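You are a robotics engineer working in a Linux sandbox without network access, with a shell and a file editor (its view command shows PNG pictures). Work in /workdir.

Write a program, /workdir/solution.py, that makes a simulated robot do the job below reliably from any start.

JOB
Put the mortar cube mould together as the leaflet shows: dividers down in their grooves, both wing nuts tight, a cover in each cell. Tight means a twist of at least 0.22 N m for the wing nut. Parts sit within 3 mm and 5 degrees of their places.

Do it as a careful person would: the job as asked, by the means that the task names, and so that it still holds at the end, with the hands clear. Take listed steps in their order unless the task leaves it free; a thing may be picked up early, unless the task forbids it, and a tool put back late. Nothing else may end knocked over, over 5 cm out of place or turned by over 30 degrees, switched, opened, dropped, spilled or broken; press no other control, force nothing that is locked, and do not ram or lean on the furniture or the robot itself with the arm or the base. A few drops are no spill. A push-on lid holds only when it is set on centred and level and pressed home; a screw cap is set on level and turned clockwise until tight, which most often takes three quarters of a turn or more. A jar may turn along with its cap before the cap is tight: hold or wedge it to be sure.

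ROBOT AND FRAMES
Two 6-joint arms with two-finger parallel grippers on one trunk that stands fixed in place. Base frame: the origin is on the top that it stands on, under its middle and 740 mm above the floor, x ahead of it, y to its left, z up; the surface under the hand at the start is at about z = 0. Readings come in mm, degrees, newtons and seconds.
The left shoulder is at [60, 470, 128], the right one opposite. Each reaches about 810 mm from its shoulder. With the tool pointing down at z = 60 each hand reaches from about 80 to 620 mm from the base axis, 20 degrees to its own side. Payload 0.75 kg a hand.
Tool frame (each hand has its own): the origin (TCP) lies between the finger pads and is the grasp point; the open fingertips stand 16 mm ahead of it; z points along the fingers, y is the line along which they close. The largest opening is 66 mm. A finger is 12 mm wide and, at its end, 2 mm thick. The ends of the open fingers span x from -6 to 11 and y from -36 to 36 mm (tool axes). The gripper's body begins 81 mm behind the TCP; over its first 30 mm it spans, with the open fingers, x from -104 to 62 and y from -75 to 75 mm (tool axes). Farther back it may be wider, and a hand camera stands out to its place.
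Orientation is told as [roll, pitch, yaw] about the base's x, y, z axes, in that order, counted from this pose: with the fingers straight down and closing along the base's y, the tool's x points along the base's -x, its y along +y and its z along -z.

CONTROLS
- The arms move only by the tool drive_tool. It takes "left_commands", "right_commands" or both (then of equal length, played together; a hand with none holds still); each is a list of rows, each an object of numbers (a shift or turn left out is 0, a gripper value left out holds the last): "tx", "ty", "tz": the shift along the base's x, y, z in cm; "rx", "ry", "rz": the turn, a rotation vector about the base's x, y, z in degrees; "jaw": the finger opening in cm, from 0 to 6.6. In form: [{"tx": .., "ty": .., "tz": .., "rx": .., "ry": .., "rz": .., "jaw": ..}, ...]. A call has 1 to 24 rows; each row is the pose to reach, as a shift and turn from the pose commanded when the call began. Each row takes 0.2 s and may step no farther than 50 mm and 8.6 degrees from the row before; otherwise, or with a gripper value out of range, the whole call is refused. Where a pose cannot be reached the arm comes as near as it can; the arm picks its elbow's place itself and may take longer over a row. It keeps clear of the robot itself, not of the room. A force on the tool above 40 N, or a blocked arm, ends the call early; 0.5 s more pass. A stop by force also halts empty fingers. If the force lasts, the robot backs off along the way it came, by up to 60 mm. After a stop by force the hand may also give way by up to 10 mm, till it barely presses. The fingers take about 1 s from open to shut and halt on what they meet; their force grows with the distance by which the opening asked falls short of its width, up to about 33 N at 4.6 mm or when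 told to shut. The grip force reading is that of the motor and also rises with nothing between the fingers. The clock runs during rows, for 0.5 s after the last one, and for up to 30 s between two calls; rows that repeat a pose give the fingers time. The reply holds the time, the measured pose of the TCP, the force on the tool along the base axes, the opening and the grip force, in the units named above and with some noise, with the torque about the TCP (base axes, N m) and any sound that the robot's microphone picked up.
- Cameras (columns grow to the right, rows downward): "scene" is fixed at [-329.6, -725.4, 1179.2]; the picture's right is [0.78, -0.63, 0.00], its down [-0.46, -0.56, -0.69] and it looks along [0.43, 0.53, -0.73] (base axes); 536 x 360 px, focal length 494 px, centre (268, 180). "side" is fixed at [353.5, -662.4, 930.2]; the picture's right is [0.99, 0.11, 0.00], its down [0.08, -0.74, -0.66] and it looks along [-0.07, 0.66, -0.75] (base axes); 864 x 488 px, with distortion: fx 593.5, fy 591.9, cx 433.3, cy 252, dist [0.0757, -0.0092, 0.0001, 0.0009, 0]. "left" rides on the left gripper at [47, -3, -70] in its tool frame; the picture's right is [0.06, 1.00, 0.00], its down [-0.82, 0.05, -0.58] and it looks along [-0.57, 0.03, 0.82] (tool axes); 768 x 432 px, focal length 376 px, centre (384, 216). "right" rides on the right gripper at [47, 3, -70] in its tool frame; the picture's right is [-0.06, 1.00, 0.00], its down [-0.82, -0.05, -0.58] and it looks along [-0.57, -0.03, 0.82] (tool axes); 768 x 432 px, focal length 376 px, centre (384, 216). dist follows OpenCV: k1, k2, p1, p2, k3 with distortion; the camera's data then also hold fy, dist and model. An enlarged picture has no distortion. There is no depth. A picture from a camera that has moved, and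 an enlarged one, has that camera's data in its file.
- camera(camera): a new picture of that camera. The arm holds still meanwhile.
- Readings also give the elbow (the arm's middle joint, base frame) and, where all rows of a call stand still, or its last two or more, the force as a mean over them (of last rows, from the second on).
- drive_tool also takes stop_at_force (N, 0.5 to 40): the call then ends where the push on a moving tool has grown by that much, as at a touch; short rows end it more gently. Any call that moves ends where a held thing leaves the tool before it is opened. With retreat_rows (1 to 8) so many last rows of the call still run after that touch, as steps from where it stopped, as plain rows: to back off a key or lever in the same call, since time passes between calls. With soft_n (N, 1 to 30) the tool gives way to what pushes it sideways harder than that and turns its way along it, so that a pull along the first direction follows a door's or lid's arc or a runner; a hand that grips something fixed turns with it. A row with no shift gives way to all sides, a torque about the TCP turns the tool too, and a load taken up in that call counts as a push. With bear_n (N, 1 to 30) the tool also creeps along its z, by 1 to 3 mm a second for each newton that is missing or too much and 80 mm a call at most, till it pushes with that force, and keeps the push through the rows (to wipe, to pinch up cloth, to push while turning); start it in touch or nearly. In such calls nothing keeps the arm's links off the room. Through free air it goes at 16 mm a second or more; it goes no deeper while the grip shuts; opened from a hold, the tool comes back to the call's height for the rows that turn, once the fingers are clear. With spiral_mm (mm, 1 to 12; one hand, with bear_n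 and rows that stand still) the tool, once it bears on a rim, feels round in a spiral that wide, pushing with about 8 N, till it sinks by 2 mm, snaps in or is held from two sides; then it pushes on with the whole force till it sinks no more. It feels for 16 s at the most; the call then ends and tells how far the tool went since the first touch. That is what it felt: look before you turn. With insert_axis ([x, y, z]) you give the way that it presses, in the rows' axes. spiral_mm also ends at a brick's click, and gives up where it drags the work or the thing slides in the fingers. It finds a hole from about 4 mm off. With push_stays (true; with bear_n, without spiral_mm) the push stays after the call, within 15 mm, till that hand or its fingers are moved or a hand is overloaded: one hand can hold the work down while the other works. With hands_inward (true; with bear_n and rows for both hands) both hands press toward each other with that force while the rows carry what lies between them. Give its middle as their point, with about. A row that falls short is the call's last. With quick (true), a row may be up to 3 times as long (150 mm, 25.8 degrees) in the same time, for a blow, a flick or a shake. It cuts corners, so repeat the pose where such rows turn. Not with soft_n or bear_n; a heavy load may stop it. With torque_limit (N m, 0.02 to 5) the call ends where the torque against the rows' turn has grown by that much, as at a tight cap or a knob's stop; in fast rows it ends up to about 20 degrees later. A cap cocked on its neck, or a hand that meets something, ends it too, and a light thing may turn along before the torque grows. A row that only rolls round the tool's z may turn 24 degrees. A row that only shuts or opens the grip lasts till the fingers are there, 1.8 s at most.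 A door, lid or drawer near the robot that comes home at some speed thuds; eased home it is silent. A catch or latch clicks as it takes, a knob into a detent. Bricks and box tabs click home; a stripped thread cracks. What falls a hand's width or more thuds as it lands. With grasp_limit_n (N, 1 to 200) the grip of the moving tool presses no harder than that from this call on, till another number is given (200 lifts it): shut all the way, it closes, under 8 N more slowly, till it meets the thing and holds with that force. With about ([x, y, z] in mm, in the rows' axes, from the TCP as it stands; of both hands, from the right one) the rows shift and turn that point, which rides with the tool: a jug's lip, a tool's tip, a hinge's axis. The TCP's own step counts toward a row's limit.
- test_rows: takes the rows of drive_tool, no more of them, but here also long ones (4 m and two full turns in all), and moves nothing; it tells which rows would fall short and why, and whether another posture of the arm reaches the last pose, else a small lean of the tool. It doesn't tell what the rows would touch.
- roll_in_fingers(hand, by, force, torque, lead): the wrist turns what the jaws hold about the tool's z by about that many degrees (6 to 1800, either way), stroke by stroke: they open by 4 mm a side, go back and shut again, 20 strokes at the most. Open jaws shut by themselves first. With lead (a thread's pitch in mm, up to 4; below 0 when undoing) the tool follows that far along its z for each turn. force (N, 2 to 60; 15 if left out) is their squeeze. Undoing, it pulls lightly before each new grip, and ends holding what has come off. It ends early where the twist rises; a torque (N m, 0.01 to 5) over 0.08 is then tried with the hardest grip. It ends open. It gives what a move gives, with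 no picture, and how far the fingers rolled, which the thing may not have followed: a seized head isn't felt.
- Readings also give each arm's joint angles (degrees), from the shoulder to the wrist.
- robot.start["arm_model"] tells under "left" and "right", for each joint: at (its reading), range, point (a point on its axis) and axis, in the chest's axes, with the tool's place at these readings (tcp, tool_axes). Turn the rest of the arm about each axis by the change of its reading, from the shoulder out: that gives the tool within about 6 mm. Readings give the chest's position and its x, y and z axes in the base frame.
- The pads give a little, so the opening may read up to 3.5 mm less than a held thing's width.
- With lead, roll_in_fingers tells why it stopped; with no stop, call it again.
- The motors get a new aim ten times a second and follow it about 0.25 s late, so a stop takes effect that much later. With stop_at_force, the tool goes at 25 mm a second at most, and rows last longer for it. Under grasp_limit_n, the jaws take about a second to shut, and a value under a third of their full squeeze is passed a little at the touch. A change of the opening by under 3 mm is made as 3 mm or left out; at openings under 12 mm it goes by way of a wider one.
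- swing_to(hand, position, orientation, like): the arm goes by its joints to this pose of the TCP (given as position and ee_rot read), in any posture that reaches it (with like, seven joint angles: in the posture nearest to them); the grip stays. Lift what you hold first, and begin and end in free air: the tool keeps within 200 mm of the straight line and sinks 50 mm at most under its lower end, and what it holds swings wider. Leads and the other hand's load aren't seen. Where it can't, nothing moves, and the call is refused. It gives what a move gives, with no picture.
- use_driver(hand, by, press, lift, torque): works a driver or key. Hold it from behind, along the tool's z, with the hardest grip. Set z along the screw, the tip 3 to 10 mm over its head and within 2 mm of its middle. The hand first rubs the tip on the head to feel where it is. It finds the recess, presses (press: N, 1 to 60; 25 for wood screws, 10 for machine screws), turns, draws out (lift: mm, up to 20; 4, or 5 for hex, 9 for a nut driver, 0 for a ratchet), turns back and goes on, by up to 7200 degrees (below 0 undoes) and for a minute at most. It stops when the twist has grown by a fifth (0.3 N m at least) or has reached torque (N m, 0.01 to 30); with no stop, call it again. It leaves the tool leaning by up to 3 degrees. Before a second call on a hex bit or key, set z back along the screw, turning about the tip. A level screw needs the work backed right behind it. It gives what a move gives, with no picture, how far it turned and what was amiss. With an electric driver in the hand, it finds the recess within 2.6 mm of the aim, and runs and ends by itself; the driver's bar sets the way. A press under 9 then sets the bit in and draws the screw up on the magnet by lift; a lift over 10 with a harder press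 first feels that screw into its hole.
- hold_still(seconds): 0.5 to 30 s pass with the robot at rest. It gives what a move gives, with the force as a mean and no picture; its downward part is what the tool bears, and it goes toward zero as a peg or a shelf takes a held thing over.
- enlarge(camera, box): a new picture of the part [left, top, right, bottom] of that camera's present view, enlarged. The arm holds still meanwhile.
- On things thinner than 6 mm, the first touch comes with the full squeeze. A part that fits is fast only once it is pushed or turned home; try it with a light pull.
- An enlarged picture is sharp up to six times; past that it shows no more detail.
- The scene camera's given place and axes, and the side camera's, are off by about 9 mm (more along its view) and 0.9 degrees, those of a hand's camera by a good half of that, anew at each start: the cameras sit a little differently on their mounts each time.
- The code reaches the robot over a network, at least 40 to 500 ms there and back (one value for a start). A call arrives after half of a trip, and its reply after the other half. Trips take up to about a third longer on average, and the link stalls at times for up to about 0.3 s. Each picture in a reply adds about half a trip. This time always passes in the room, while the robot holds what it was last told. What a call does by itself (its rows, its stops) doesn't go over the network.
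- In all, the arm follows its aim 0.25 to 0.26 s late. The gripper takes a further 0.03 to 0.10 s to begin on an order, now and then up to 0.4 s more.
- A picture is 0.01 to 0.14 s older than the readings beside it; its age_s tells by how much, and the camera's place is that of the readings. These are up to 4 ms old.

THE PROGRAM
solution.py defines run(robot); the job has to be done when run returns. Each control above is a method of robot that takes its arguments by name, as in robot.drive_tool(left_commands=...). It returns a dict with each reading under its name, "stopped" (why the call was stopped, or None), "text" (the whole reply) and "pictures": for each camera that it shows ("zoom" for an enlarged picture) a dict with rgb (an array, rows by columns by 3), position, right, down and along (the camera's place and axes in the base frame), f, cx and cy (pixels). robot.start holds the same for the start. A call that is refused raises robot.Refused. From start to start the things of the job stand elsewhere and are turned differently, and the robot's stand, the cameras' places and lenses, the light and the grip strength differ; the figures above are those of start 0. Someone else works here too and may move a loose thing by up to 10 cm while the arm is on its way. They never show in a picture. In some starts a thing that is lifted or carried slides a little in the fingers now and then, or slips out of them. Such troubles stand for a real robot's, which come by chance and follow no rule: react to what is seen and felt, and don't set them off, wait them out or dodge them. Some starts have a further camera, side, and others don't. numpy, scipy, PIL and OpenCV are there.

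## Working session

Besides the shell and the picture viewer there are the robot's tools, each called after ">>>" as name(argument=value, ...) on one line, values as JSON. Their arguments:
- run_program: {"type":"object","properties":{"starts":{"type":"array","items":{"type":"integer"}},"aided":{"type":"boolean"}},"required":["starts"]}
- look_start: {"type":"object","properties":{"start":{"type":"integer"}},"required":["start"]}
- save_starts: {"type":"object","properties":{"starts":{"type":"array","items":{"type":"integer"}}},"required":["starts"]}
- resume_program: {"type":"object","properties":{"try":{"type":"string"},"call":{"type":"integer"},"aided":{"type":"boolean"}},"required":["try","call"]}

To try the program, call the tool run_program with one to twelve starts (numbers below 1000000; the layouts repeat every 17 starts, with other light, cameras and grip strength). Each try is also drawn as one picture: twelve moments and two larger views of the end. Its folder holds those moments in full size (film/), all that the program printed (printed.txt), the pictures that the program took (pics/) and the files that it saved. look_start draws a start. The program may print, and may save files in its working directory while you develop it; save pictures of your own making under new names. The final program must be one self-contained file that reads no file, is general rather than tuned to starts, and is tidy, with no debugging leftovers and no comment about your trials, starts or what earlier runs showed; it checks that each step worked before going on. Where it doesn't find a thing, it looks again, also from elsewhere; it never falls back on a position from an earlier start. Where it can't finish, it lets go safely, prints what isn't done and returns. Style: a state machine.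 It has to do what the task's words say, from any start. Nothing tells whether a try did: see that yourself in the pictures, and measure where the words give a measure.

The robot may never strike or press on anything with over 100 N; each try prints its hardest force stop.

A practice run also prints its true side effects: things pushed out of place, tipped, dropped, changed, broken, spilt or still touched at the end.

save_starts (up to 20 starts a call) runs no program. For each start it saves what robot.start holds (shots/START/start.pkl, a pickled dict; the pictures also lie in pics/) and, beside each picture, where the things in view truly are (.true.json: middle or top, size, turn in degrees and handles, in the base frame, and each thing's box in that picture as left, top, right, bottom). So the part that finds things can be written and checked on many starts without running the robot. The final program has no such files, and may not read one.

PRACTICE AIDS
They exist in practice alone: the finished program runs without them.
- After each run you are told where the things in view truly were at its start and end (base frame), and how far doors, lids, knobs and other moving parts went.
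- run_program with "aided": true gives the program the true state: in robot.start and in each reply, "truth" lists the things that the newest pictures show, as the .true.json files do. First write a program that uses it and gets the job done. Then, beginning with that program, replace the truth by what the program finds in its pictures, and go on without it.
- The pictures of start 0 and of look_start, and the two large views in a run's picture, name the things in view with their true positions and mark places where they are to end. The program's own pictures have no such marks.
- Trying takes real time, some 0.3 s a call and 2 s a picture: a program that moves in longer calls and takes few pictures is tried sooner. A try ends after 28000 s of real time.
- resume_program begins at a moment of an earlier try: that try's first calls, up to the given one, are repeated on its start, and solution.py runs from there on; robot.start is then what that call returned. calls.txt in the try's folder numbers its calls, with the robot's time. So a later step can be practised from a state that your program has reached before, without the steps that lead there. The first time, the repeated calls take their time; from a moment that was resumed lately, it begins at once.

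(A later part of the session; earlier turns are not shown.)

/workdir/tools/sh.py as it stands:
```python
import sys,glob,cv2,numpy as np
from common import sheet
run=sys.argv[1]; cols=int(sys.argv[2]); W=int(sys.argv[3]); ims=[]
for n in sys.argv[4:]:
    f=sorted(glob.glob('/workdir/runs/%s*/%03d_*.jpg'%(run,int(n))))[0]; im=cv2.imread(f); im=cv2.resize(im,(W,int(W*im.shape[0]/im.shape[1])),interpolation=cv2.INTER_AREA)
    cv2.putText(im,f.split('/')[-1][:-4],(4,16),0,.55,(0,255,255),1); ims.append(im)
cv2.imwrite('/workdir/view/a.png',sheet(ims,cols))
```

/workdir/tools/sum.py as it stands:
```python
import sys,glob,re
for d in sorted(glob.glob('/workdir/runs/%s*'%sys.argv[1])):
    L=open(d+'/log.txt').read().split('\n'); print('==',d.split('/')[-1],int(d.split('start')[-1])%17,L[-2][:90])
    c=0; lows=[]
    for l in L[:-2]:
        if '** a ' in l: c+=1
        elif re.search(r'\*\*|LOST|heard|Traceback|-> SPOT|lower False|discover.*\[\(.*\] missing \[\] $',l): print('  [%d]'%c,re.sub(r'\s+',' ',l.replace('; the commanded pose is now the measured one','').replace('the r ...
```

>>> run_program(starts=[138,142,144,146,147,148,149,152,167])

```text
start 138: the program ran to its end; ended at 2349 s after 1333 calls; force stops 11, the hardest at 52 N; side effects: none; picture: runs/049_start138/film.png
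truly, at the start (base frame, mm): mould plate middle [345.0, 42.0, 49.0], turned 88.0 degrees; mould wall middle [493.0, 240.0, 25.0], turned -100.0 degrees; mould wall middle [475.0, -25.0, 25.0], turned 87.0 degrees; divider middle [231.0, 402.0, 31.0], turned -71.0 degrees; divider middle [243.0, 368.0, 31.0], turned -71.0 degrees; divider middle [255.0, 334.0, 31.0], turned -71.0 degrees; divider middle [267.0, 300.0, 31.0], turned -71.0 degrees; filling collar middle [391.0, -209.0, 10.0], turned 169.0 degrees; spacer middle [230.0, 215.0, 10.0], turned 120.0 degrees; spacer middle [186.0, -112.0, 10.0], turned -54.0 degrees; cell cover middle [403.0, 310.0, 20.0], turned 8.0 degrees; cell cover middle [269.0, 485.0, 20.0], turned -111.0 degrees; cell cover middle [448.0, 521.0, 20.0], turned -17.0 degrees; wing nut middle [242.0, -32.0, 9.0], turned -150.0 degrees; wing nut middle [189.0, 114.0, 9.0], turned 159.0 degrees; pier brick middle [438.0, -359.0, 17.0], turned 93.0 degrees
truly, at the end (base frame, mm): mould plate middle [345.0, 42.0, 49.0], turned 88.0 degrees; mould wall middle [312.0, 42.0, 39.0], turned 88.0 degrees; mould wall middle [377.0, 40.0, 39.0], turned -92.0 degrees; divider middle [343.0, -43.0, 39.0], turned 88.0 degrees; divider middle [347.0, 125.0, 39.0], turned 88.0 degrees; divider middle [344.0, 13.0, 39.0], turned 88.0 degrees; divider middle [346.0, 69.0, 39.0], turned 88.0 degrees; filling collar middle [345.0, 42.0, 74.0], turned -92.0 degrees; spacer middle [349.0, 168.0, 80.0], turned 177.0 degrees; spacer middle [341.0, -84.0, 80.0], turned -147.0 degrees; cell cover middle [344.0, 41.0, 78.0], turned 178.0 degrees; cell cover middle [344.0, -16.0, 78.0], turned -2.0 degrees; cell cover middle [347.0, 96.0, 78.0], turned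 178.0 degrees; wing nut middle [349.0, 168.0, 102.0], turned 124.0 degrees; wing nut middle [341.0, -84.0, 102.0], turned -145.0 degrees; keystone middle [474.0, -780.0, 36.0], turned -95.0 degrees
976 reach: the wing nut is not where it was
1026 reach: the wing nut has moved
1036 reach: the wing nut has moved
1085 reach: the wing nut has moved
1100 grasp: the left hand was stopped: stopped in row 3 (left han
2348 The mould is together.

start 142: the program ran to its end; ended at 1605 s after 1024 calls; force stops 0; side effects: none; picture: runs/049_start142/film.png
truly, at the start (base frame, mm): mould plate middle [333.0, 138.0, 49.0], turned -82.0 degrees; mould wall middle [435.0, 120.0, 25.0], turned -93.0 degrees; mould wall middle [499.0, 3.0, 25.0], turned 100.0 degrees; divider middle [307.0, 457.0, 31.0], turned -89.0 degrees; divider middle [308.0, 421.0, 31.0], turned -89.0 degrees; divider middle [309.0, 385.0, 31.0], turned -89.0 degrees; divider middle [309.0, 349.0, 31.0], turned -89.0 degrees; filling collar middle [366.0, -220.0, 10.0], turned -165.0 degrees; spacer middle [127.0, 29.0, 10.0], turned -107.0 degrees; spacer middle [400.0, -81.0, 10.0], turned -84.0 degrees; cell cover middle [314.0, 528.0, 20.0], turned 18.0 degrees; cell cover middle [524.0, 395.0, 20.0], turned 111.0 degrees; cell cover middle [110.0, 251.0, 20.0], turned 159.0 degrees; wing nut middle [212.0, 80.0, 9.0], turned -55.0 degrees; wing nut middle [272.0, -60.0, 9.0], turned 21.0 degrees; pier brick middle [438.0, -359.0, 17.0], turned 93.0 degrees
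truly, at the end (base frame, mm): mould plate middle [333.0, 138.0, 49.0], turned -82.0 degrees; mould wall middle [365.0, 142.0, 39.0], turned -82.0 degrees; mould wall middle [301.0, 133.0, 39.0], turned 98.0 degrees; divider middle [337.0, 109.0, 39.0], turned -82.0 degrees; divider middle [345.0, 54.0, 39.0], turned -82.0 degrees; divider middle [330.0, 165.0, 39.0], turned -82.0 degrees; divider middle [321.0, 220.0, 39.0], turned 98.0 degrees; filling collar middle [333.0, 137.0, 74.0], turned -82.0 degrees; spacer middle [315.0, 262.0, 80.0], turned -130.0 degrees; spacer middle [350.0, 13.0, 80.0], turned -105.0 degrees; cell cover middle [326.0, 192.0, 78.0], turned 8.0 degrees; cell cover middle [333.0, 136.0, 78.0], turned 8.0 degrees; cell cover middle [341.0, 81.0, 78.0], turned -82.0 degrees; wing nut middle [315.0, 262.0, 102.0], turned 61.0 degrees; wing nut middle [350.0, 13.0, 102.0], turned 38.0 degrees; keystone middle [474.0, -780.0, 36.0], turned -95.0 degrees
1605 The mould is together.

start 144: the program ran to its end; ended at 1834 s after 1064 calls; force stops 0; side effects: none; picture: runs/049_start144/film.png
truly, at the start (base frame, mm): mould plate middle [263.0, 241.0, 49.0], turned -170.0 degrees; mould wall middle [502.0, 276.0, 25.0], turned -84.0 degrees; mould wall middle [404.0, 39.0, 25.0], turned 177.0 degrees; divider middle [244.0, 481.0, 31.0], turned -109.0 degrees; divider middle [232.0, 446.0, 31.0], turned -109.0 degrees; divider middle [221.0, 412.0, 31.0], turned -109.0 degrees; divider middle [209.0, 378.0, 31.0], turned -109.0 degrees; filling collar middle [179.0, -147.0, 10.0], turned -154.0 degrees; spacer middle [178.0, 111.0, 10.0], turned 111.0 degrees; spacer middle [508.0, -91.0, 10.0], turned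 -169.0 degrees; cell cover middle [366.0, 541.0, 20.0], turned -115.0 degrees; cell cover middle [632.0, 453.0, 20.0], turned -25.0 degrees; cell cover middle [356.0, 433.0, 20.0], turned 50.0 degrees; wing nut middle [142.0, 17.0, 9.0], turned 149.0 degrees; wing nut middle [366.0, -76.0, 9.0], turned 139.0 degrees; arch slab middle [362.0, -575.0, 45.0], turned -90.0 degrees
truly, at the end (base frame, mm): mould plate middle [263.0, 241.0, 49.0], turned -170.0 degrees; mould wall middle [257.0, 273.0, 39.0], turned 10.0 degrees; mould wall middle [268.0, 209.0, 39.0], turned -170.0 degrees; divider middle [291.0, 245.0, 39.0], turned -170.0 degrees; divider middle [345.0, 257.0, 39.0], turned 10.0 degrees; divider middle [235.0, 236.0, 39.0], turned -170.0 degrees; divider middle [180.0, 227.0, 39.0], turned -170.0 degrees; filling collar middle [263.0, 242.0, 74.0], turned -170.0 degrees; spacer middle [387.0, 263.0, 80.0], turned 77.0 degrees; spacer middle [139.0, 219.0, 80.0], turned 33.0 degrees; cell cover middle [206.0, 231.0, 78.0], turned -80.0 degrees; cell cover middle [319.0, 252.0, 78.0], turned 10.0 degrees; cell cover middle [262.0, 241.0, 78.0], turned -80.0 degrees; wing nut middle [387.0, 264.0, 102.0], turned 170.0 degrees; wing nut middle [139.0, 219.0, 102.0], turned 150.0 degrees; skewback middle [348.0, -836.0, 19.0], turned -94.0 degrees
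120 calibrate: the right hand's pictures do not fit the kit
181 carry: no clear way for the left hand
185 carry: no clear way for the left hand
190 carry: no clear way for the left hand
247 carry: the wall has slid in the fingers
1834 The mould is together.

start 146: the program ran to its end; ended at 1706 s after 1002 calls; force stops 0; side effects: none; picture: runs/049_start146/film.png
truly, at the start (base frame, mm): mould plate middle [212.0, 165.0, 49.0], turned 173.0 degrees; mould wall middle [449.0, 276.0, 25.0], turned -82.0 degrees; mould wall middle [480.0, -36.0, 25.0], turned 71.0 degrees; divider middle [310.0, 391.0, 31.0], turned -101.0 degrees; divider middle [303.0, 356.0, 31.0], turned -101.0 degrees; divider middle [296.0, 320.0, 31.0], turned -101.0 degrees; divider middle [289.0, 285.0, 31.0], turned -101.0 degrees; filling collar middle [230.0, 10.0, 10.0], turned -167.0 degrees; spacer middle [411.0, 126.0, 10.0], turned 7.0 degrees; spacer middle [362.0, -243.0, 10.0], turned 44.0 degrees; cell cover middle [408.0, 485.0, 20.0], turned 113.0 degrees; cell cover middle [283.0, 468.0, 20.0], turned 78.0 degrees; cell cover middle [508.0, 465.0, 20.0], turned 144.0 degrees; wing nut middle [217.0, -146.0, 9.0], turned 84.0 degrees; wing nut middle [298.0, -265.0, 9.0], turned 147.0 degrees; pier brick middle [438.0, -359.0, 17.0], turned 93.0 degrees
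truly, at the end (base frame, mm): mould plate middle [212.0, 165.0, 49.0], turned 173.0 degrees; mould wall middle [217.0, 197.0, 39.0], turned -7.0 degrees; mould wall middle [209.0, 133.0, 39.0], turned 173.0 degrees; divider middle [185.0, 168.0, 39.0], turned -7.0 degrees; divider middle [241.0, 160.0, 39.0], turned -7.0 degrees; divider middle [296.0, 154.0, 39.0], turned -7.0 degrees; divider middle [129.0, 175.0, 39.0], turned -7.0 degrees; filling collar middle [212.0, 165.0, 74.0], turned 173.0 degrees; spacer middle [337.0, 149.0, 80.0], turned 150.0 degrees; spacer middle [88.0, 181.0, 80.0], turned 45.0 degrees; cell cover middle [158.0, 171.0, 78.0], turned 83.0 degrees; cell cover middle [268.0, 157.0, 78.0], turned 83.0 degrees; cell cover middle [213.0, 164.0, 78.0], turned -7.0 degrees; wing nut middle [337.0, 149.0, 102.0], turned -86.0 degrees; wing nut middle [87.0, 181.0, 102.0], turned 35.0 degrees; keystone middle [474.0, -780.0, 36.0], turned -95.0 degrees
1706 The mould is together.

start 147: the program ran to its end; ended at 1855 s after 1062 calls; force stops 0; side effects: none; picture: runs/049_start147/film.png
truly, at the start (base frame, mm): mould plate middle [324.0, 127.0, 49.0], turned -91.0 degrees; mould wall middle [496.0, 126.0, 25.0], turned -87.0 degrees; mould wall middle [319.0, -285.0, 25.0], turned 4.0 degrees; divider middle [271.0, 463.0, 31.0], turned -117.0 degrees; divider middle [255.0, 431.0, 31.0], turned -117.0 degrees; divider middle [238.0, 399.0, 31.0], turned -117.0 degrees; divider middle [222.0, 367.0, 31.0], turned -117.0 degrees; filling collar middle [365.0, -198.0, 10.0], turned 4.0 degrees; spacer middle [421.0, 183.0, 10.0], turned -98.0 degrees; spacer middle [149.0, -2.0, 10.0], turned -8.0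 degrees; cell cover middle [598.0, 472.0, 20.0], turned 84.0 degrees; cell cover middle [402.0, 325.0, 20.0], turned 156.0 degrees; cell cover middle [200.0, 271.0, 20.0], turned -36.0 degrees; wing nut middle [176.0, 144.0, 9.0], turned -39.0 degrees; wing nut middle [208.0, -24.0, 9.0], turned 55.0 degrees; pier brick middle [438.0, -359.0, 17.0], turned 93.0 degrees
truly, at the end (base frame, mm): mould plate middle [324.0, 127.0, 49.0], turned -91.0 degrees; mould wall middle [356.0, 126.0, 39.0], turned -91.0 degrees; mould wall middle [292.0, 127.0, 39.0], turned 89.0 degrees; divider middle [325.0, 154.0, 39.0], turned 89.0 degrees; divider middle [324.0, 99.0, 39.0], turned -91.0 degrees; divider middle [325.0, 211.0, 39.0], turned 89.0 degrees; divider middle [324.0, 42.0, 39.0], turned 89.0 degrees; filling collar middle [324.0, 127.0, 74.0], turned 89.0 degrees; spacer middle [325.0, 253.0, 80.0], turned 78.0 degrees; spacer middle [322.0, 1.0, 80.0], turned 81.0 degrees; cell cover middle [325.0, 182.0, 78.0], turned -90.0 degrees; cell cover middle [325.0, 127.0, 78.0], turned 90.0 degrees; cell cover middle [323.0, 70.0, 78.0], turned 90.0 degrees; wing nut middle [326.0, 253.0, 102.0], turned -20.0 degrees; wing nut middle [322.0, 1.0, 102.0], turned -84.0 degrees; keystone middle [474.0, -780.0, 36.0], turned -95.0 degrees
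561 reach: the collar is not where it was
1855 The mould is together.

start 148: the program ran to its end; ended at 2288 s after 1210 calls; force stops 0; side effects: none; picture: runs/049_start148/film.png
truly, at the start (base frame, mm): mould plate middle [352.0, 65.0, 49.0], turned -90.0 degrees; mould wall middle [229.0, 156.0, 25.0], turned 96.0 degrees; mould wall middle [446.0, -80.0, 25.0], turned 96.0 degrees; divider middle [130.0, 305.0, 31.0], turned -85.0 degrees; divider middle [133.0, 269.0, 31.0], turned -85.0 degrees; divider middle [137.0, 233.0, 31.0], turned -85.0 degrees; divider middle [140.0, 198.0, 31.0], turned -85.0 degrees; filling collar middle [543.0, -294.0, 10.0], turned 2.0 degrees; spacer middle [298.0, -124.0, 10.0], turned 38.0 degrees; spacer middle [162.0, -90.0, 10.0], turned 140.0 degrees; cell cover middle [320.0, 489.0, 20.0], turned 99.0 degrees; cell cover middle [328.0, 300.0, 20.0], turned 23.0 degrees; cell cover middle [460.0, 295.0, 20.0], turned 119.0 degrees; wing nut middle [468.0, 145.0, 9.0], turned -36.0 degrees; wing nut middle [505.0, -206.0, 9.0], turned 103.0 degrees; pier brick middle [438.0, -409.0, 17.0], turned 93.0 degrees
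truly, at the end (base frame, mm): mould plate middle [352.0, 65.0, 49.0], turned -90.0 degrees; mould wall middle [320.0, 66.0, 39.0], turned 90.0 degrees; mould wall middle [384.0, 66.0, 39.0], turned -90.0 degrees; divider middle [351.0, -18.0, 39.0], turned 90.0 degrees; divider middle [352.0, 149.0, 39.0], turned -90.0 degrees; divider middle [352.0, 37.0, 39.0], turned 90.0 degrees; divider middle [352.0, 93.0, 39.0], turned 90.0 degrees; filling collar middle [352.0, 65.0, 74.0], turned 90.0 degrees; spacer middle [352.0, -61.0, 80.0], turned 37.0 degrees; spacer middle [352.0, 190.0, 80.0], turned 142.0 degrees; cell cover middle [352.0, 10.0, 78.0], turned -89.0 degrees; cell cover middle [352.0, 122.0, 78.0], turned 0.0 degrees; cell cover middle [351.0, 65.0, 78.0], turned -90.0 degrees; wing nut middle [352.0, 191.0, 102.0], turned 34.0 degrees; wing nut middle [352.0, -61.0, 102.0], turned -62.0 degrees; keystone middle [474.0, -830.0, 36.0], turned -95.0 degrees
190 carry: the left hand was stopped: stopped in row 6 (left han
2287 The mould is together.

start 149: the program ran to its end; ended at 917 s after 433 calls; force stops 0; side effects: none; picture: runs/049_start149/film.png
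truly, at the start (base frame, mm): mould plate middle [360.0, 67.0, 49.0], turned -93.0 degrees; mould wall middle [474.0, 210.0, 25.0], turned -91.0 degrees; mould wall middle [494.0, -75.0, 25.0], turned 84.0 degrees; divider middle [396.0, 372.0, 31.0], turned -124.0 degrees; divider middle [375.0, 342.0, 31.0], turned -124.0 degrees; divider middle [355.0, 313.0, 31.0], turned -124.0 degrees; divider middle [335.0, 283.0, 31.0], turned -124.0 degrees; filling collar middle [296.0, -276.0, 10.0], turned 15.0 degrees; spacer middle [138.0, 89.0, 10.0], turned 56.0 degrees; spacer middle [256.0, -29.0, 10.0], turned -142.0 degrees; cell cover middle [144.0, 164.0, 20.0], turned -96.0 degrees; cell cover middle [228.0, 206.0, 20.0], turned -50.0 degrees; cell cover middle [210.0, 291.0, 20.0], turned -102.0 degrees; wing nut middle [371.0, -155.0, 9.0], turned 114.0 degrees; wing nut middle [221.0, 119.0, 9.0], turned -104.0 degrees; pier brick middle [438.0, -409.0, 17.0], turned 93.0 degrees
truly, at the end (base frame, mm): mould plate middle [360.0, 67.0, 49.0], turned -93.0 degrees; mould wall middle [328.0, 69.0, 39.0], turned 87.0 degrees; mould wall middle [257.0, 19.0, 15.0], turned -113.0 degrees; divider middle [396.0, 372.0, 31.0], turned -124.0 degrees; divider middle [375.0, 342.0, 31.0], turned -124.0 degrees; divider middle [355.0, 313.0, 31.0], turned -124.0 degrees; divider middle [335.0, 283.0, 31.0], turned -124.0 degrees; filling collar middle [296.0, -276.0, 10.0], turned 15.0 degrees; spacer middle [138.0, 89.0, 10.0], turned 56.0 degrees; spacer middle [265.0, -68.0, 10.0], turned 35.0 degrees; cell cover middle [144.0, 164.0, 20.0], turned -96.0 degrees; cell cover middle [228.0, 206.0, 20.0], turned -50.0 degrees; cell cover middle [210.0,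 291.0, 20.0], turned -102.0 degrees; wing nut middle [371.0, -155.0, 9.0], turned 114.0 degrees; wing nut middle [221.0, 119.0, 9.0], turned -104.0 degrees; keystone middle [474.0, -830.0, 36.0], turned -95.0 degrees
328 carry: the left hand was stopped: stopped in row 7 (left han
407 reach: the wall is not where it was
479 reach: the wall is not where it was
536 reach: the wall has moved
593 grasp: the fingers do not get round the wall
916 Not done: wall, divider, divider, divider, divider, collar,

start 152: the program ran to its end; ended at 1877 s after 1021 calls; force stops 0; side effects: none; picture: runs/049_start152/film.png
truly, at the start (base frame, mm): mould plate middle [308.0, 121.0, 49.0], turned -95.0 degrees; mould wall middle [133.0, 233.0, 25.0], turned -112.0 degrees; mould wall middle [488.0, -25.0, 25.0], turned 102.0 degrees; divider middle [283.0, 419.0, 31.0], turned -94.0 degrees; divider middle [280.0, 383.0, 31.0], turned -94.0 degrees; divider middle [278.0, 347.0, 31.0], turned -94.0 degrees; divider middle [276.0, 311.0, 31.0], turned -94.0 degrees; filling collar middle [447.0, -240.0, 10.0], turned 11.0 degrees; spacer middle [499.0, 162.0, 10.0], turned 18.0 degrees; spacer middle [170.0, -77.0, 10.0], turned -47.0 degrees; cell cover middle [380.0, 342.0, 20.0], turned 60.0 degrees; cell cover middle [615.0, 441.0, 20.0], turned -13.0 degrees; cell cover middle [406.0, 456.0, 20.0], turned -121.0 degrees; wing nut middle [412.0, -41.0, 9.0], turned -109.0 degrees; wing nut middle [170.0, 29.0, 9.0], turned 43.0 degrees; pier brick middle [438.0, -359.0, 17.0], turned 93.0 degrees
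truly, at the end (base frame, mm): mould plate middle [308.0, 121.0, 49.0], turned -95.0 degrees; mould wall middle [341.0, 118.0, 39.0], turned -95.0 degrees; mould wall middle [277.0, 123.0, 39.0], turned 85.0 degrees; divider middle [307.0, 93.0, 39.0], turned -95.0 degrees; divider middle [311.0, 148.0, 39.0], turned -95.0 degrees; divider middle [315.0, 204.0, 39.0], turned -95.0 degrees; divider middle [301.0, 36.0, 39.0], turned -95.0 degrees; filling collar middle [309.0, 121.0, 74.0], turned 85.0 degrees; spacer middle [319.0, 246.0, 80.0], turned -163.0 degrees; spacer middle [298.0, -5.0, 80.0], turned -104.0 degrees; cell cover middle [314.0, 176.0, 78.0], turned 85.0 degrees; cell cover middle [304.0, 64.0, 78.0], turned -95.0 degrees; cell cover middle [308.0, 120.0, 78.0], turned 85.0 degrees; wing nut middle [297.0, -5.0, 102.0], turned 2.0 degrees; wing nut middle [319.0, 246.0, 102.0], turned 95.0 degrees; keystone middle [474.0, -780.0, 36.0], turned -95.0 degrees
1877 The mould is together.

start 167: the program ran to its end; ended at 1584 s after 965 calls; force stops 0; side effects: none; picture: runs/049_start167/film.png
truly, at the start (base frame, mm): mould plate middle [213.0, 44.0, 49.0], turned 1.0 degrees; mould wall middle [447.0, 239.0, 25.0], turned -95.0 degrees; mould wall middle [468.0, -4.0, 25.0], turned -90.0 degrees; divider middle [344.0, 286.0, 31.0], turned -112.0 degrees; divider middle [331.0, 252.0, 31.0], turned -112.0 degrees; divider middle [317.0, 219.0, 31.0], turned -112.0 degrees; divider middle [304.0, 186.0, 31.0], turned -112.0 degrees; filling collar middle [289.0, -236.0, 10.0], turned 11.0 degrees; spacer middle [144.0, 202.0, 10.0], turned 150.0 degrees; spacer middle [397.0, -35.0, 10.0], turned 90.0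 degrees; cell cover middle [243.0, 447.0, 20.0], turned -150.0 degrees; cell cover middle [416.0, 573.0, 20.0], turned -38.0 degrees; cell cover middle [419.0, 414.0, 20.0], turned -128.0 degrees; wing nut middle [225.0, -53.0, 9.0], turned -2.0 degrees; wing nut middle [493.0, 221.0, 9.0], turned -94.0 degrees; pier brick middle [438.0, -359.0, 17.0], turned 93.0 degrees
truly, at the end (base frame, mm): mould plate middle [213.0, 43.0, 49.0], turned 1.0 degrees; mould wall middle [212.0, 76.0, 39.0], turned 1.0 degrees; mould wall middle [214.0, 11.0, 39.0], turned -179.0 degrees; divider middle [241.0, 44.0, 39.0], turned -178.0 degrees; divider middle [186.0, 42.0, 39.0], turned -179.0 degrees; divider middle [297.0, 45.0, 39.0], turned 1.0 degrees; divider middle [129.0, 41.0, 39.0], turned -179.0 degrees; filling collar middle [213.0, 43.0, 74.0], turned -178.0 degrees; spacer middle [338.0, 46.0, 80.0], turned -156.0 degrees; spacer middle [87.0, 41.0, 80.0], turned 166.0 degrees; cell cover middle [214.0, 43.0, 78.0], turned -89.0 degrees; cell cover middle [157.0, 41.0, 78.0], turned 92.0 degrees; cell cover middle [269.0, 44.0, 78.0], turned -89.0 degrees; wing nut middle [87.0, 40.0, 102.0], turned 82.0 degrees; wing nut middle [339.0, 46.0, 102.0], turned 68.0 degrees; keystone middle [474.0, -780.0, 36.0], turned -95.0 degrees
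1584 The mould is together.
```

```bash
cd /workdir; cp -r src backup/src_0840; python tools/sum.py 049 | cut -c1-150 | head -120
```

```text
== 049_start138 2 1333 2348.8 ** The mould is together.
  [0]  41 54.7 LOST rack [245 333 0] [0.07 197.57]
  [0]  41 54.7 LOST wing nut [179 84 9] [0.26 227.84]
  [0]  41 54.7 LOST wing nut [242 -61 9] [0.30 238.33]
  [0]  41 54.7 LOST spacer [225 197 0] [0.17 170.99]
  [0]  41 54.7 LOST divider [263 282 6] [0.00 0.00]
  [0]  41 54.7 LOST divider [251 316 6] [0.00 0.00]
  [0]  41 54.7 LOST divider [239 350 6] [0.00 0.00]
  [0]  41 54.7 LOST divider [224 383 6] [0.00 0.00]
  [0]  45 64.8 LOST spacer [220 228 0] [0.07 171.12]
  [0]  50 75.6 LOST wall [470 -45 0] [0.20 356.29]
  [0]  65 108.4 discover 1.2s [('wall', '[471 -29 0]')] missing [] 
  [0]  73 127.8 LOST spacer [178 -133 0] [0.21 173.49]
  [0]  73 127.8 discover 0.2s [('spacer', '[180 -118 0]')] missing [] 
  [0]  84 156.3 LOST cover [399 291 0] [0.01 130.62]
  [0]  84 156.3 LOST wall [485 201 0] [0.24 417.98]
  [0]  97 187.6 discover 1.2s [('wall', '[488 221 0]')] missing [] 
  [0]  118 221.8 LOST wall [467 -28 0] [0.16 430.24]
  [0]  118 221.8 LOST wing nut [178 104 9] [0.20 218.35]
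  [0]  118 221.8 LOST wing nut [244 -48 9] [0.30 96.05]
  [1]  160 284.4 discover 0.9s [('wing nut', '[179 85 9]'), ('wing nut', '[243 -61 9]')] missing [] 
  [1]  163 291.6 plan wall right at [468 -28 0] -> SPOT [450 -150 0] tilt 20/20 q3 55/90 cost 7.8 early 0 0.5s
  [1]  179 320.6 plan wall right at [469 -39 36] -> SPOT [450 -150 0] tilt 21/20 q3 48/82 cost 10.3 early 0 0.4s
  [1]  184 332.4 LOST collar [384 -212 0] [0.25 955.95]
  [1]  193 347.4 LOST spacer [178 -117 0] [0.10 179.74]
  [1]  193 347.4 discover 1.3s [('collar', '[382 -228 0]'), ('spacer', '[178 -129 0]')] missing [] 
  [1]  225 402.2 lower False [-1.1 0.4 12.6 0.2 0.5 -0.0] F [15.3 21.6 -1.9]
  [9]  639 976.4 LOST wing nut [179 86 9] [0.12 250.85]
  [9]  639 976.4 ** reach: the wing nut is not where it was
  [9]  655 1019.9 discover 0.9s [('wing nut', '[190 166 9]')] missing [] 
  [9]  659 1026.1 ** reach: the wing nut has moved
  [9]  666 1036.7 ** reach: the wing nut has moved
  [10]  705 1085.7 ** reach: the wing nut has moved
  [10]  717 1100.1 ** grasp: the left hand was stopped: stopped in row 3 (left hand): the force on the tool passed its limit at 40 N ()
  [10]  732 1132.7 ** grasp: the left hand was stopped: stopped in row 6 (left hand): the force on the tool passed its limit at 51 N ()
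  [10]  744 1160.0 ** grasp: the left hand was stopped: stopped in row 3 (left hand): the force on the tool passed its limit at 47 N ()
  [10]  756 1187.7 ** grasp: the left hand was stopped: stopped in row 5 (left hand): the force on the tool passed its limit at 43 N ()
  [10]  767 1213.4 ** grasp: the left hand was stopped: stopped in row 5 (left hand): the force on the tool passed its limit at 41 N ()
  [10]  781 1243.8 ** grasp: the left hand was stopped: stopped in row 6 (left hand): the force on the tool passed its limit at 52 N ()
  [10]  794 1273.0 ** grasp: the left hand was stopped: stopped in row 5 (left hand): the force on the tool passed its limit at 45 N ()
  [10]  807 1302.8 ** grasp: the left hand was stopped: stopped in row 4 (left hand): the force on the tool passed its limit at 43 N ()
  [10]  819 1331.0 ** grasp: the left hand was stopped: stopped in row 4 (left hand): the force on the tool passed its limit at 40 N ()
  [10]  832 1361.9 ** grasp: the fingers do not get round the wing nut
  [10]  845 1390.9 ** grasp: the left hand was stopped: stopped in row 5 (left hand): the force on the tool passed its limit at 40 N ()
  [10]  859 1421.8 ** grasp: the left hand was stopped: stopped in row 4 (left hand): the force on the tool passed its limit at 40 N ()
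== 049_start142 6 1024 1605.2 ** The mould is together.
  [10]  568 778.5 plan wing nut left at [218 55 9] -> SPOT [190 17 5] tilt 10/47 q3 98/129 cost 9.8 early 0 5.8s
  [10]  583 799.6 plan wing nut left at [218 56 33] -> SPOT [190 17 5] tilt 10/47 q3 96/129 cost 8.1 early 0 5.8s
== 049_start144 8 1064 1834.1 ** The mould is together.
  [0]  62 99.5 discover 0.3s [('spacer', '[514 -74 0]')] missing [] 
  [0]  71 120.2 ** calibrate: the right hand's pictures do not fit the kit
  [0]  105 181.5 ** carry: no clear way for the left hand
  [0]  110 185.7 ** carry: no clear way for the left hand
  [0]  115 190.0 ** carry: no clear way for the left hand
  [0]  120 194.2 plan wall left at [510 292 54] -> SPOT [430 150 0] tilt 1/0 q3 78/78 cost 0.4 early 0 0.4s
  [0]  143 233.4 LOST spacer [513 -75 0] [0.02 95.20]
  [0]  149 247.4 ** carry: the wall has slid in the fingers
  [1]  200 338.9 LOST spacer [514 -75 0] [0.02 148.27]
  [3]  301 487.5 ** carry: the divider has slid in the fingers
  [6]  433 672.3 LOST collar [183 -130 0] [0.05 473.97]
  [6]  433 672.3 discover 0.9s [('collar', '[135 -103 0]')] missing [] 
  [6]  433 672.3 ** reach: the collar has moved
  [10]  597 926.3 plan wing nut right at [362 -69 9] -> SPOT [330 63 5] tilt 10/47 q3 59/92 cost 8.6 early 0 6.0s
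  [10]  614 958.2 plan wing nut right at [363 -68 37] -> SPOT [330 63 5] tilt 10/48 q3 56/92 cost 7.6 early 0 6.1s
== 049_start146 10 1002 1706.0 ** The mould is together.
  [1]  114 179.1 plan wall right at [465 -37 0] -> SPOT [430 50 0] tilt 30/30 q3 71/57 cost 9.3 early 0 0.9s
  [1]  130 206.8 plan wall right at [468 -35 29] -> SPOT [430 50 0] tilt 31/30 q3 70/58 cost 8.0 early 0 0.8s
  [8]  458 681.6 plan spacer right at [347 -244 0] -> SPOT [270 -30 0] tilt 0/0 q3 112/80 cost 8.2 early 0 7.0s
  [8]  472 702.9 plan spacer right at [348 -244 24] -> SPOT [270 -30 0] tilt 0/0 q3 109/79 cost 7.8 early 0 6.4s
== 049_start147 11 1062 1855.0 ** The mould is together.
  [0]  64 112.4 LOST spacer [138 -40 0] [0.26 183.56]
  [0]  79 154.5 discover 1.3s [('wall', '[306 -328 0]')] missing [] 
  [6]  352 561.7 LOST collar [353 -242 0] [0.07 575.54]
  [6]  352 561.7 ** reach: the collar is not where it was
  [6]  358 573.7 discover 1.1s [('collar', '[400 -297 0]')] missing [] 
  [7]  438 709.9 lower False [0.4 1.3 27.6 0.0 2.2 0.2] F [2.8 -0.3 19.2]
  [9]  508 796.4 plan wing nut left at [169 108 9] -> SPOT [447 336 5] tilt 1/57 q3 117/126 cost 9.1 early 0 12.6s
  [9]  519 825.9 plan wing nut left at [170 110 32] -> SPOT [447 336 5] tilt 1/57 q3 115/126 cost 8.4 early 0 6.2s
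  [10]  567 911.6 plan wing nut right at [185 -61 7] -> SPOT [370 -197 5] tilt 4/57 q3 83/119 cost 11.6 early 0 6.2s
  [10]  582 937.4 plan wing nut right at [185 -63 31] -> SPOT [370 -197 5] tilt 0/57 q3 85/119 cost 9.2 early 0 5.9s
== 049_start148 12 1210 2287.7 ** The mould is together.
  [0]  102 190.4 ** carry: the left hand was stopped: stopped in row 6 (left hand): the held thing left the tool
  [1]  163 297.2 plan wall right at [454 -76 0] -> SPOT [190 70 0] tilt 10/10 q3 67/61 cost 7.0 early 0 1.0s
  [1]  179 328.7 plan wall right at [454 -76 28] -> SPOT [190 70 0] tilt 10/10 q3 65/62 cost 6.4 early 0 0.9s
  [9]  629 1054.4 plan wing nut right at [502 -205 9] -> SPOT [256 -173 5] tilt 1/57 q3 68/111 cost 9.1 early 0 11.9s
  [9]  643 1080.3 plan wing nut right at [501 -205 35] -> SPOT [256 -173 5] tilt 1/58 q3 64/110 cost 8.9 early 0 5.8s
  [10]  708 1207.7 plan wing nut left at [484 159 9] -> SPOT [190 77 5] tilt 0/57 q3 71/140 cost 16.8 early 0 4.4s
  [10]  722 1230.7 plan wing nut left at [483 161 34] -> SPOT [190 77 5] tilt 0/57 q3 70/141 cost 9.0 early 0 5.6s
== 049_start149 13  433  916.5 ** Not done: wall, divider, divider, divider, divider, collar, spacer, spacer,
  [1]  133 222.2 plan wall right at [485 -77 0] -> SPOT [190 10 0] tilt 10/10 q3 51/60 cost 8.1 early 0 0.8s
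  [1]  149 257.2 plan wall right at [487 -77 30] -> SPOT [190 10 0] tilt 10/10 q3 47/60 cost 6.5 early 0 0.6s
  [1]  178 328.1 ** carry: the left hand was stopped: stopped in row 7 (left hand): the held thing left the tool
  [1]  185 339.5 LOST spacer [247 -32 0] [0.10 156.07]
  [1]  190 371.0 discover 4.1s [('wall', '[449 -4 0]')] missing [] 
  [1]  196 407.7 LOST wall [449 -4 0] [0.11 516.77]
  [1]  196 407.7 ** reach: the wall is not where it was
  [1]  216 479.9 LOST wall [494 15 59] [0.28 688.29]
  [1]  216 479.9 ** reach: the wall is not where it was
  [1]  225 494.1 plan wall left at [519 0 35] -> SPOT [472 -158 108] tilt 63/60 q3 82/45 cost 25.3 early 0 2.3s
  [1]  231 536.8 ** reach: the wall has moved
  [1]  238 560.5 plan wall right at [514 -1 40] -> SPOT [202 -108 7] tilt 49/0 q3 48/113 cost 31.6 early 5 2.4s
  [1]  249 593.3 ** grasp: the fingers do not get round the wall
  [1]  254 599.3 plan wall right at [516 -1 41] -> SPOT [202 -108 7] tilt 49/0 q3 46/114 cost 32.0 early 5 2.1s
  [1]  263 622.6 ** grasp: the fingers do not get round the wall
  [1]  268 628.6 plan wall right at [515 -3 42] -> SPOT [212 -118 7] tilt 50/10 q3 60/109 cost 32.2 early 6 2.2s
  [1]  278 654.2 ** grasp: the fingers have missed the wall
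  [1]  284 661.1 plan wall right at [515 -3 43] -> SPOT [202 -108 7] tilt 49/0 q3 45/113 cost 32.2 early 5 2.3s
  [1]  295 688.6 ** grasp: the fingers have missed the wall
  [1]  301 696.7 plan wall right at [514 -4 45] -> SPOT [202 -108 7] tilt 49/0 q3 46/113 cost 31.9 early 5 2.2s
  [1]  312 721.8 ** grasp: the fingers have missed the wall
  [1]  318 729.8 plan wall right at [511 -6 48] -> SPOT [202 -108 7] tilt 50/0 q3 47/114 cost 31.7 early 5 2.3s
  [1]  321 734.3 ** reach: the wall has moved
  [1]  325 738.1 plan wall right at [513 -9 47] -> SPOT [202 -108 7] tilt 60/0 q3 56/113 cost 31.8 early 5 2.4s
  [1]  335 757.3 ** grasp: the fingers have missed the wall
  [1]  341 764.2 plan wall right at [513 -9 47] -> SPOT [202 -108 7] tilt 60/0 q3 56/114 cost 31.8 early 5 2.4s
  [1]  349 778.4 ** grasp: the fingers have missed the wall
  [1]  355 785.3 plan wall right at [512 -9 47] -> SPOT [202 -108 7] tilt 60/0 q3 57/113 cost 31.8 early 5 2.3s
  [1]  366 804.5 ** grasp: the fingers have missed the wall
  [1]  372 811.4 plan wall right at [512 -9 48] -> SPOT [202 -108 7] tilt 61/0 q3 58/113 cost 32.4 early 5 2.4s
  [1]  381 827.4 ** grasp: the fingers have missed the wall
```

```bash
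cd /workdir; awk '$1>=165 && $1<=232' runs/049_start149/log.txt | cut -c1-200 | sed 's/  */ /g'; ls runs/049_start149/*.jpg | sed -n '40,70p' | xargs -n1 basename | tr '\n' ' '; head -40 runs/049_start138/log.txt | cut -c1-200 | sed 's/  */ /g'
```

```text
 167 307.9 plan wall left at [189 11 0] -> seat [383 62 14] tilt 10/10 q3 91/77 cost 1.3 early 0 0.2s
 167 307.9 REACH
 169 313.7 look#37 x2 l hand [0.3 -0.6 -0.2 -0.1 0.2 0.1] sup [0.89 1397.70] 0.7s | wall [-0.1 0.0 0.0 0.0 0.0 -0.0] sup [0.95 338.03 0.93] gap 29.6 
 169 313.7 GRASP
 174 323.8 CARRY
 176 323.8 look#39 x1 l hand [0.3 -0.3 -0.4 0.1 0.1 0.1] sup [0.87 2823.70] 0.6s | wall [1.7 0.1 -0.0 0.4 -0.1 0.0] sup [0.90 644.53 0.90] gap 13.6 
 177 323.8 plan wall left at [191 8 27] -> seat [383 62 14] tilt 10/10 q3 89/77 cost 0.5 early 0 0.0s
 178 328.1 STOP drive_tool stopped in row 7 (left hand): the held thing left the tool; the commanded pose is now the measured one
 178 328.1 from [-70.1 23.3 89.2 -7.0 60.3 -124.8] to [-48.1 30.8 74.3 -6.3 67.6 -131.2] rows 12 row4 [-64.0 19.3 85.1 -6.8 68.4 -126.5] now [-57.7 20.6 81.5 -6.7 69.8 -127.7] F [-5.6 8.0 -3.6]
 178 328.1 route from [-70.1 23.3 89.2 -7.0 60.3 -124.8] goal [-48.1 30.8 74.3 -6.3 67.6 -131.2] now [-57.7 20.6 81.5 -6.7 69.8 -127.7] F [-5.6 8.0 -3.6]
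 178 328.1 ** carry: the left hand was stopped: stopped in row 7 (left hand): the held thing left the tool; the commanded pose is now the measured one
 178 328.1 RECOVER
 181 331.9 SEEK
 185 339.5 look#40 x1 l hand [0.7 -0.5 1.3 -0.2 0.1 -0.0] sup [0.73 4474.53] 0.6s
 185 339.5 LOST spacer [247 -32 0] [0.10 156.07]
 186 339.5 discover 4.4s [('spacer', '[256 -71 0]')] missing ['wall'] 
 189 371.0 look#41 x1 l hand [-0.3 -0.1 -0.9 0.0 0.1 0.0] sup [0.71 2857.60] 0.6s
 190 371.0 discover 4.1s [('wall', '[449 -4 0]')] missing [] 
 190 371.0 takes False [ 62.7 69.3 -14. -0. -0. -177.9]
 192 371.0 plan wall left at [449 -4 0] -> seat [383 62 14] tilt 14/10 q3 48/52 cost 4.7 early 0 0.0s
 192 371.0 REACH
 196 407.7 look#42 x4 l hand [-0.7 -2.1 -1.2 -0.4 0.7 -0.7] sup [0.46 908.52] 1.0s | wall [-0.0 0.0 0.0 0.0 0.0 -0.0] sup [0.11 516.77 0.09] gap 29.9 
 196 407.7 LOST wall [449 -4 0] [0.11 516.77]
 196 407.7 discover 3.1s [] missing ['wall'] 
 196 407.7 ** reach: the wall is not where it was
 196 407.7 RECOVER
 198 414.6 SEEK
 206 437.8 look#43 x1 r hand [0.6 -0.4 -1.1 -0.0 -0.1 0.0] sup [0.60 1890.39] 0.4s
 207 437.8 takes False [ 40.4 112.9 45.1 39.9 9.6 5.1]
 212 472.6 plan wall left at [494 15 59] -> seat [383 62 14] tilt 40/10 q3 61/75 cost 2.5 early 0 0.1s
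 212 472.6 REACH
 216 479.9 look#45 x3 l hand [-1.4 -0.3 0.1 0.4 0.6 0.8] sup [0.58 1467.53] 1.2s | wall [-0.0 0.0 0.0 -0.0 0.0 -0.0] sup [0.28 688.29 0.14] gap 29.9 
 216 479.9 LOST wall [494 15 59] [0.28 688.29]
 216 479.9 discover 3.4s [] missing ['wall'] 
 216 479.9 ** reach: the wall is not where it was
 216 479.9 RECOVER
 219 490.1 SEEK
 222 494.1 look#46 x1 l hand [0.8 -0.6 0.6 -0.6 -0.7 0.1] sup [0.81 1545.20] 0.4s
 223 494.1 takes False [ 54.3 139.1 21.1 -3.7 -43.7 -166.8]
 225 494.1 plan wall left at [519 0 35] -> SPOT [472 -158 108] tilt 63/60 q3 82/45 cost 25.3 early 0 2.3s
 225 494.1 REACH
 231 536.8 look#48 x3 l hand [1.8 -6.0 0.8 -0.3 0.1 0.3] sup [0.69 1325.60] 1.0s | wall [-1.2 1.7 1.0 11.5 0.1 -4.0] sup [0.63 1010.48 0.33] gap 66.1 
 231 536.8 discover 3.5s [] missing ['wall'] 
 231 536.8 ** reach: the wall has moved
 231 536.8 RECOVER
040_seek.jpg 041_seek.jpg 042_reach.jpg 043_seek.jpg 044_reach.jpg 045_reach.jpg 046_seek.jpg 047_reach.jpg 048_reach.jpg 049_reach.jpg 050_reach.jpg 051_reach.jpg 052_reach.jpg 053_reach.jpg 054_reach.jpg 055_reach.jpg 056_reach.jpg 057_reach.jpg 058_reach.jpg 059_reach.jpg 060_reach.jpg 061_reach.jpg 062_reach.jpg 063_reach.jpg 064_reach.jpg 065_reach.jpg 066_reach.jpg 067_reach.jpg 068_reach.jpg 069_reach.jpg 070_reach.jpg  5 2.3 SURVEY
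 29 19.5 discover 6.0s [('plate', '[340 23 0]'), ('collar', '[381 -221 0]'), ('cover', '[441 491 0]'), ('cover', '[265 457 0]'), ('cover', '[396 286 0]'), ('rack', '[246 326 0]'), ('wall', '[466 
 29 19.5 scene [1.04 -0.79 -27.83 0.06 -0.10 0.14] [0.86 9940.98]
 29 19.5 scene [0.10 0.42 0.27 0.02 -0.00 -0.01] [0.86 9924.27]
 29 19.5 CALIBRATE
 32 38.3 look#2 x3 l hand [0.2 -18.9 -16.1 2.2 -2.3 2.3] sup [0.60 4930.21] 1.3s
 35 43.6 look#3 x1 l hand [-9.6 0.5 11.6 -1.0 -0.5 0.7] sup [0.77 4960.45] 0.8s
 38 48.5 look#4 x1 l hand [1.3 0.6 1.0 0.8 -2.0 -0.4] sup [0.82 4245.76] 0.5s
 41 54.7 look#5 x3 l hand [-2.7 -3.8 20.2 -2.5 0.4 -0.8] sup [0.55 3642.60] 1.4s
 41 54.7 LOST rack [245 333 0] [0.07 197.57]
 41 54.7 LOST wing nut [179 84 9] [0.26 227.84]
 41 54.7 LOST wing nut [242 -61 9] [0.30 238.33]
 41 54.7 LOST spacer [225 197 0] [0.17 170.99]
 41 54.7 LOST divider [263 282 6] [0.00 0.00]
 41 54.7 LOST divider [251 316 6] [0.00 0.00]
 41 54.7 LOST divider [239 350 6] [0.00 0.00]
 41 54.7 LOST divider [224 383 6] [0.00 0.00]
 41 54.7 discover 1.8s [('wing nut', '[173 107 9]'), ('wing nut', '[243 -45 9]'), ('spacer', '[220 228 0]')] missing ['rack'] 
 45 64.8 look#6 x1 l hand [-6.4 1.9 4.0 0.8 -1.1 0.9] sup [0.73 2175.78] 0.4s
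 45 64.8 BACK rack [245 333 0] [0.74 984.04]
 45 64.8 LOST spacer [220 228 0] [0.07 171.12]
 45 64.8 BACK divider [263 282 6] [0.71 43.96]
 45 64.8 BACK divider [251 316 6] [0.00 0.00]
 45 64.8 BACK divider [239 350 6] [0.75 86.45]
 45 64.8 BACK divider [224 383 6] [0.57 158.07]
 45 64.8 discover 0.2s [] missing ['spacer'] 
 50 75.6 look#7 x3 l hand [4.1 8.9 6.1 -1.9 -1.1 0.3] sup [0.57 2944.66] 1.1s
 50 75.6 LOST wall [470 -45 0] [0.20 356.29]
 50 75.6 discover 1.4s [] missing ['wall', 'spacer'] 
 53 82.7 look#8 x3 l hand [2.8 -16.5 -7.2 0.7 -0.4 -0.1] sup [0.77 3227.31] 1.4s
 53 82.7 discover 1.0s [('spacer', '[224 198 0]')] missing ['wall'] 
 57 91.7 scene [-6.14 4.37 0.68 0.20 0.28 -0.21] [0.65 5283.09]
 57 91.7 CALIBRATE
 62 103.0 look#9 x3 r hand [0.0 0.0 0.0 0.0 -0.0 0.0] sup [0.16 4831.64] 1.5s
 65 108.4 look#10 x3 r hand [-0.6 -7.8 -2.7 -0.1 -2.8 1.4] sup [0.63 3805.01] 1.2s
 65 108.4 discover 1.2s [('wall', '[471 -29 0]')] missing [] 
 68 114.7 look#11 x1 r hand [-2.9 3.9 1.4 1.0 0.6 -0.3] sup [0.78 3780.94] 0.6s
 73 127.8 look#12 x3 r hand [-2.5 1.5 14.0 -1.7 -0.5 0.9] sup [0.57 2848.05] 1.4s
 73 127.8 LOST spacer [178 -133 0] [0.21 173.49]
 73 127.8 discover 0.2s [('spacer', '[180 -118 0]')] missing [] 
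```

```bash
cd /workdir; python tools/sh.py 049_start138 3 620 2 3 5 7 9 12; sed -n '/^class Calibration/,/^class Arm/p' src/d_arm.py
```

```text
class Calibration:
    """Where a hand truly is for given joint readings, learnt from its camera's pictures.

    Its numbers: the joints' offsets, their give under weight, the shoulder's pose, the tool's pose.
    """

    SIGMA = np.r_[[3] * 6, 0, [0.2] * 5, 16, 16, 7, [0.4] * 3, [1.5] * 3, [0.4] * 3]
    FLOOR = np.diag(np.repeat([0.4, 0.1], 3) ** 2)

    def __init__(self, shoulder):
        self.shoulder, self.sightings = shoulder, []
        self.errors, self.spread = np.zeros(24), np.eye(24)

    @property
    def ready(self):
        return len(self.sightings) >= 4

    @property
    def shift(self):
        """How far the robot stands from where the frame of the pictures has it."""
        return (self.errors * self.SIGMA)[12:15] * [1, 1, 0]

    def _parts(self, q, load):
        offsets, give, base, tool = np.split(self.errors * self.SIGMA, 4)
        return offsets + give * torques(q, load), nudge(frame(self.shoulder), base), nudge(np.eye(4), tool)

    def pose(self, q, load=0.0):
        bend, base, tool = self._parts(q, load)
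        return base @ links(q + bend)[0] @ tool

    def joints(self, T, load=0.0):
        _, base, tool = self._parts(np.zeros(6), 0)
        q = joints_of(inv(base) @ T @ inv(tool))
        return q - self._parts(q - self.errors[:6] * self.SIGMA[:6], load)[0]

    def slopes(self, q):
        T, points, axes = links(q + self._parts(q, 0)[0])
        p, R = T[:3, 3], T[:3, :3]

        def turning(points, axes):
            return np.c_[np.radians(np.cross(axes, p - points)) @ R, axes @ R].T

        joints = turning(points, axes)
        shifts = np.r_[R.T, np.zeros((3, 3))]
        return np.c_[joints, joints * torques(q), shifts, turning(0, np.eye(3)), np.eye(6)] * self.SIGMA

    def doubt(self, q):
        J = self.slopes(q)
        return np.sqrt(np.diag(J @ self.spread @ J.T + self.FLOOR))

    def learn(self, q, hand):
        self.sightings.append((q, hand.T, np.linalg.inv(hand.spread + self.FLOOR)))
        for _ in range(3 if len(self.sightings) < 8 else 1):
            H, pull = np.eye(24), -self.errors
            for q, T, weight in self.sightings:
                J, miss = self.slopes(q), step_between(self.pose(q), T)
                if len(self.sightings) > 5:
                    weight = weight / (1 + miss @ weight @ miss / 30)
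                H, pull = H + J.T @ weight @ J, pull + J.T @ weight @ miss
            self.spread = np.linalg.inv(H)
            self.errors = self.errors + self.spread @ pull


class Arm:
```

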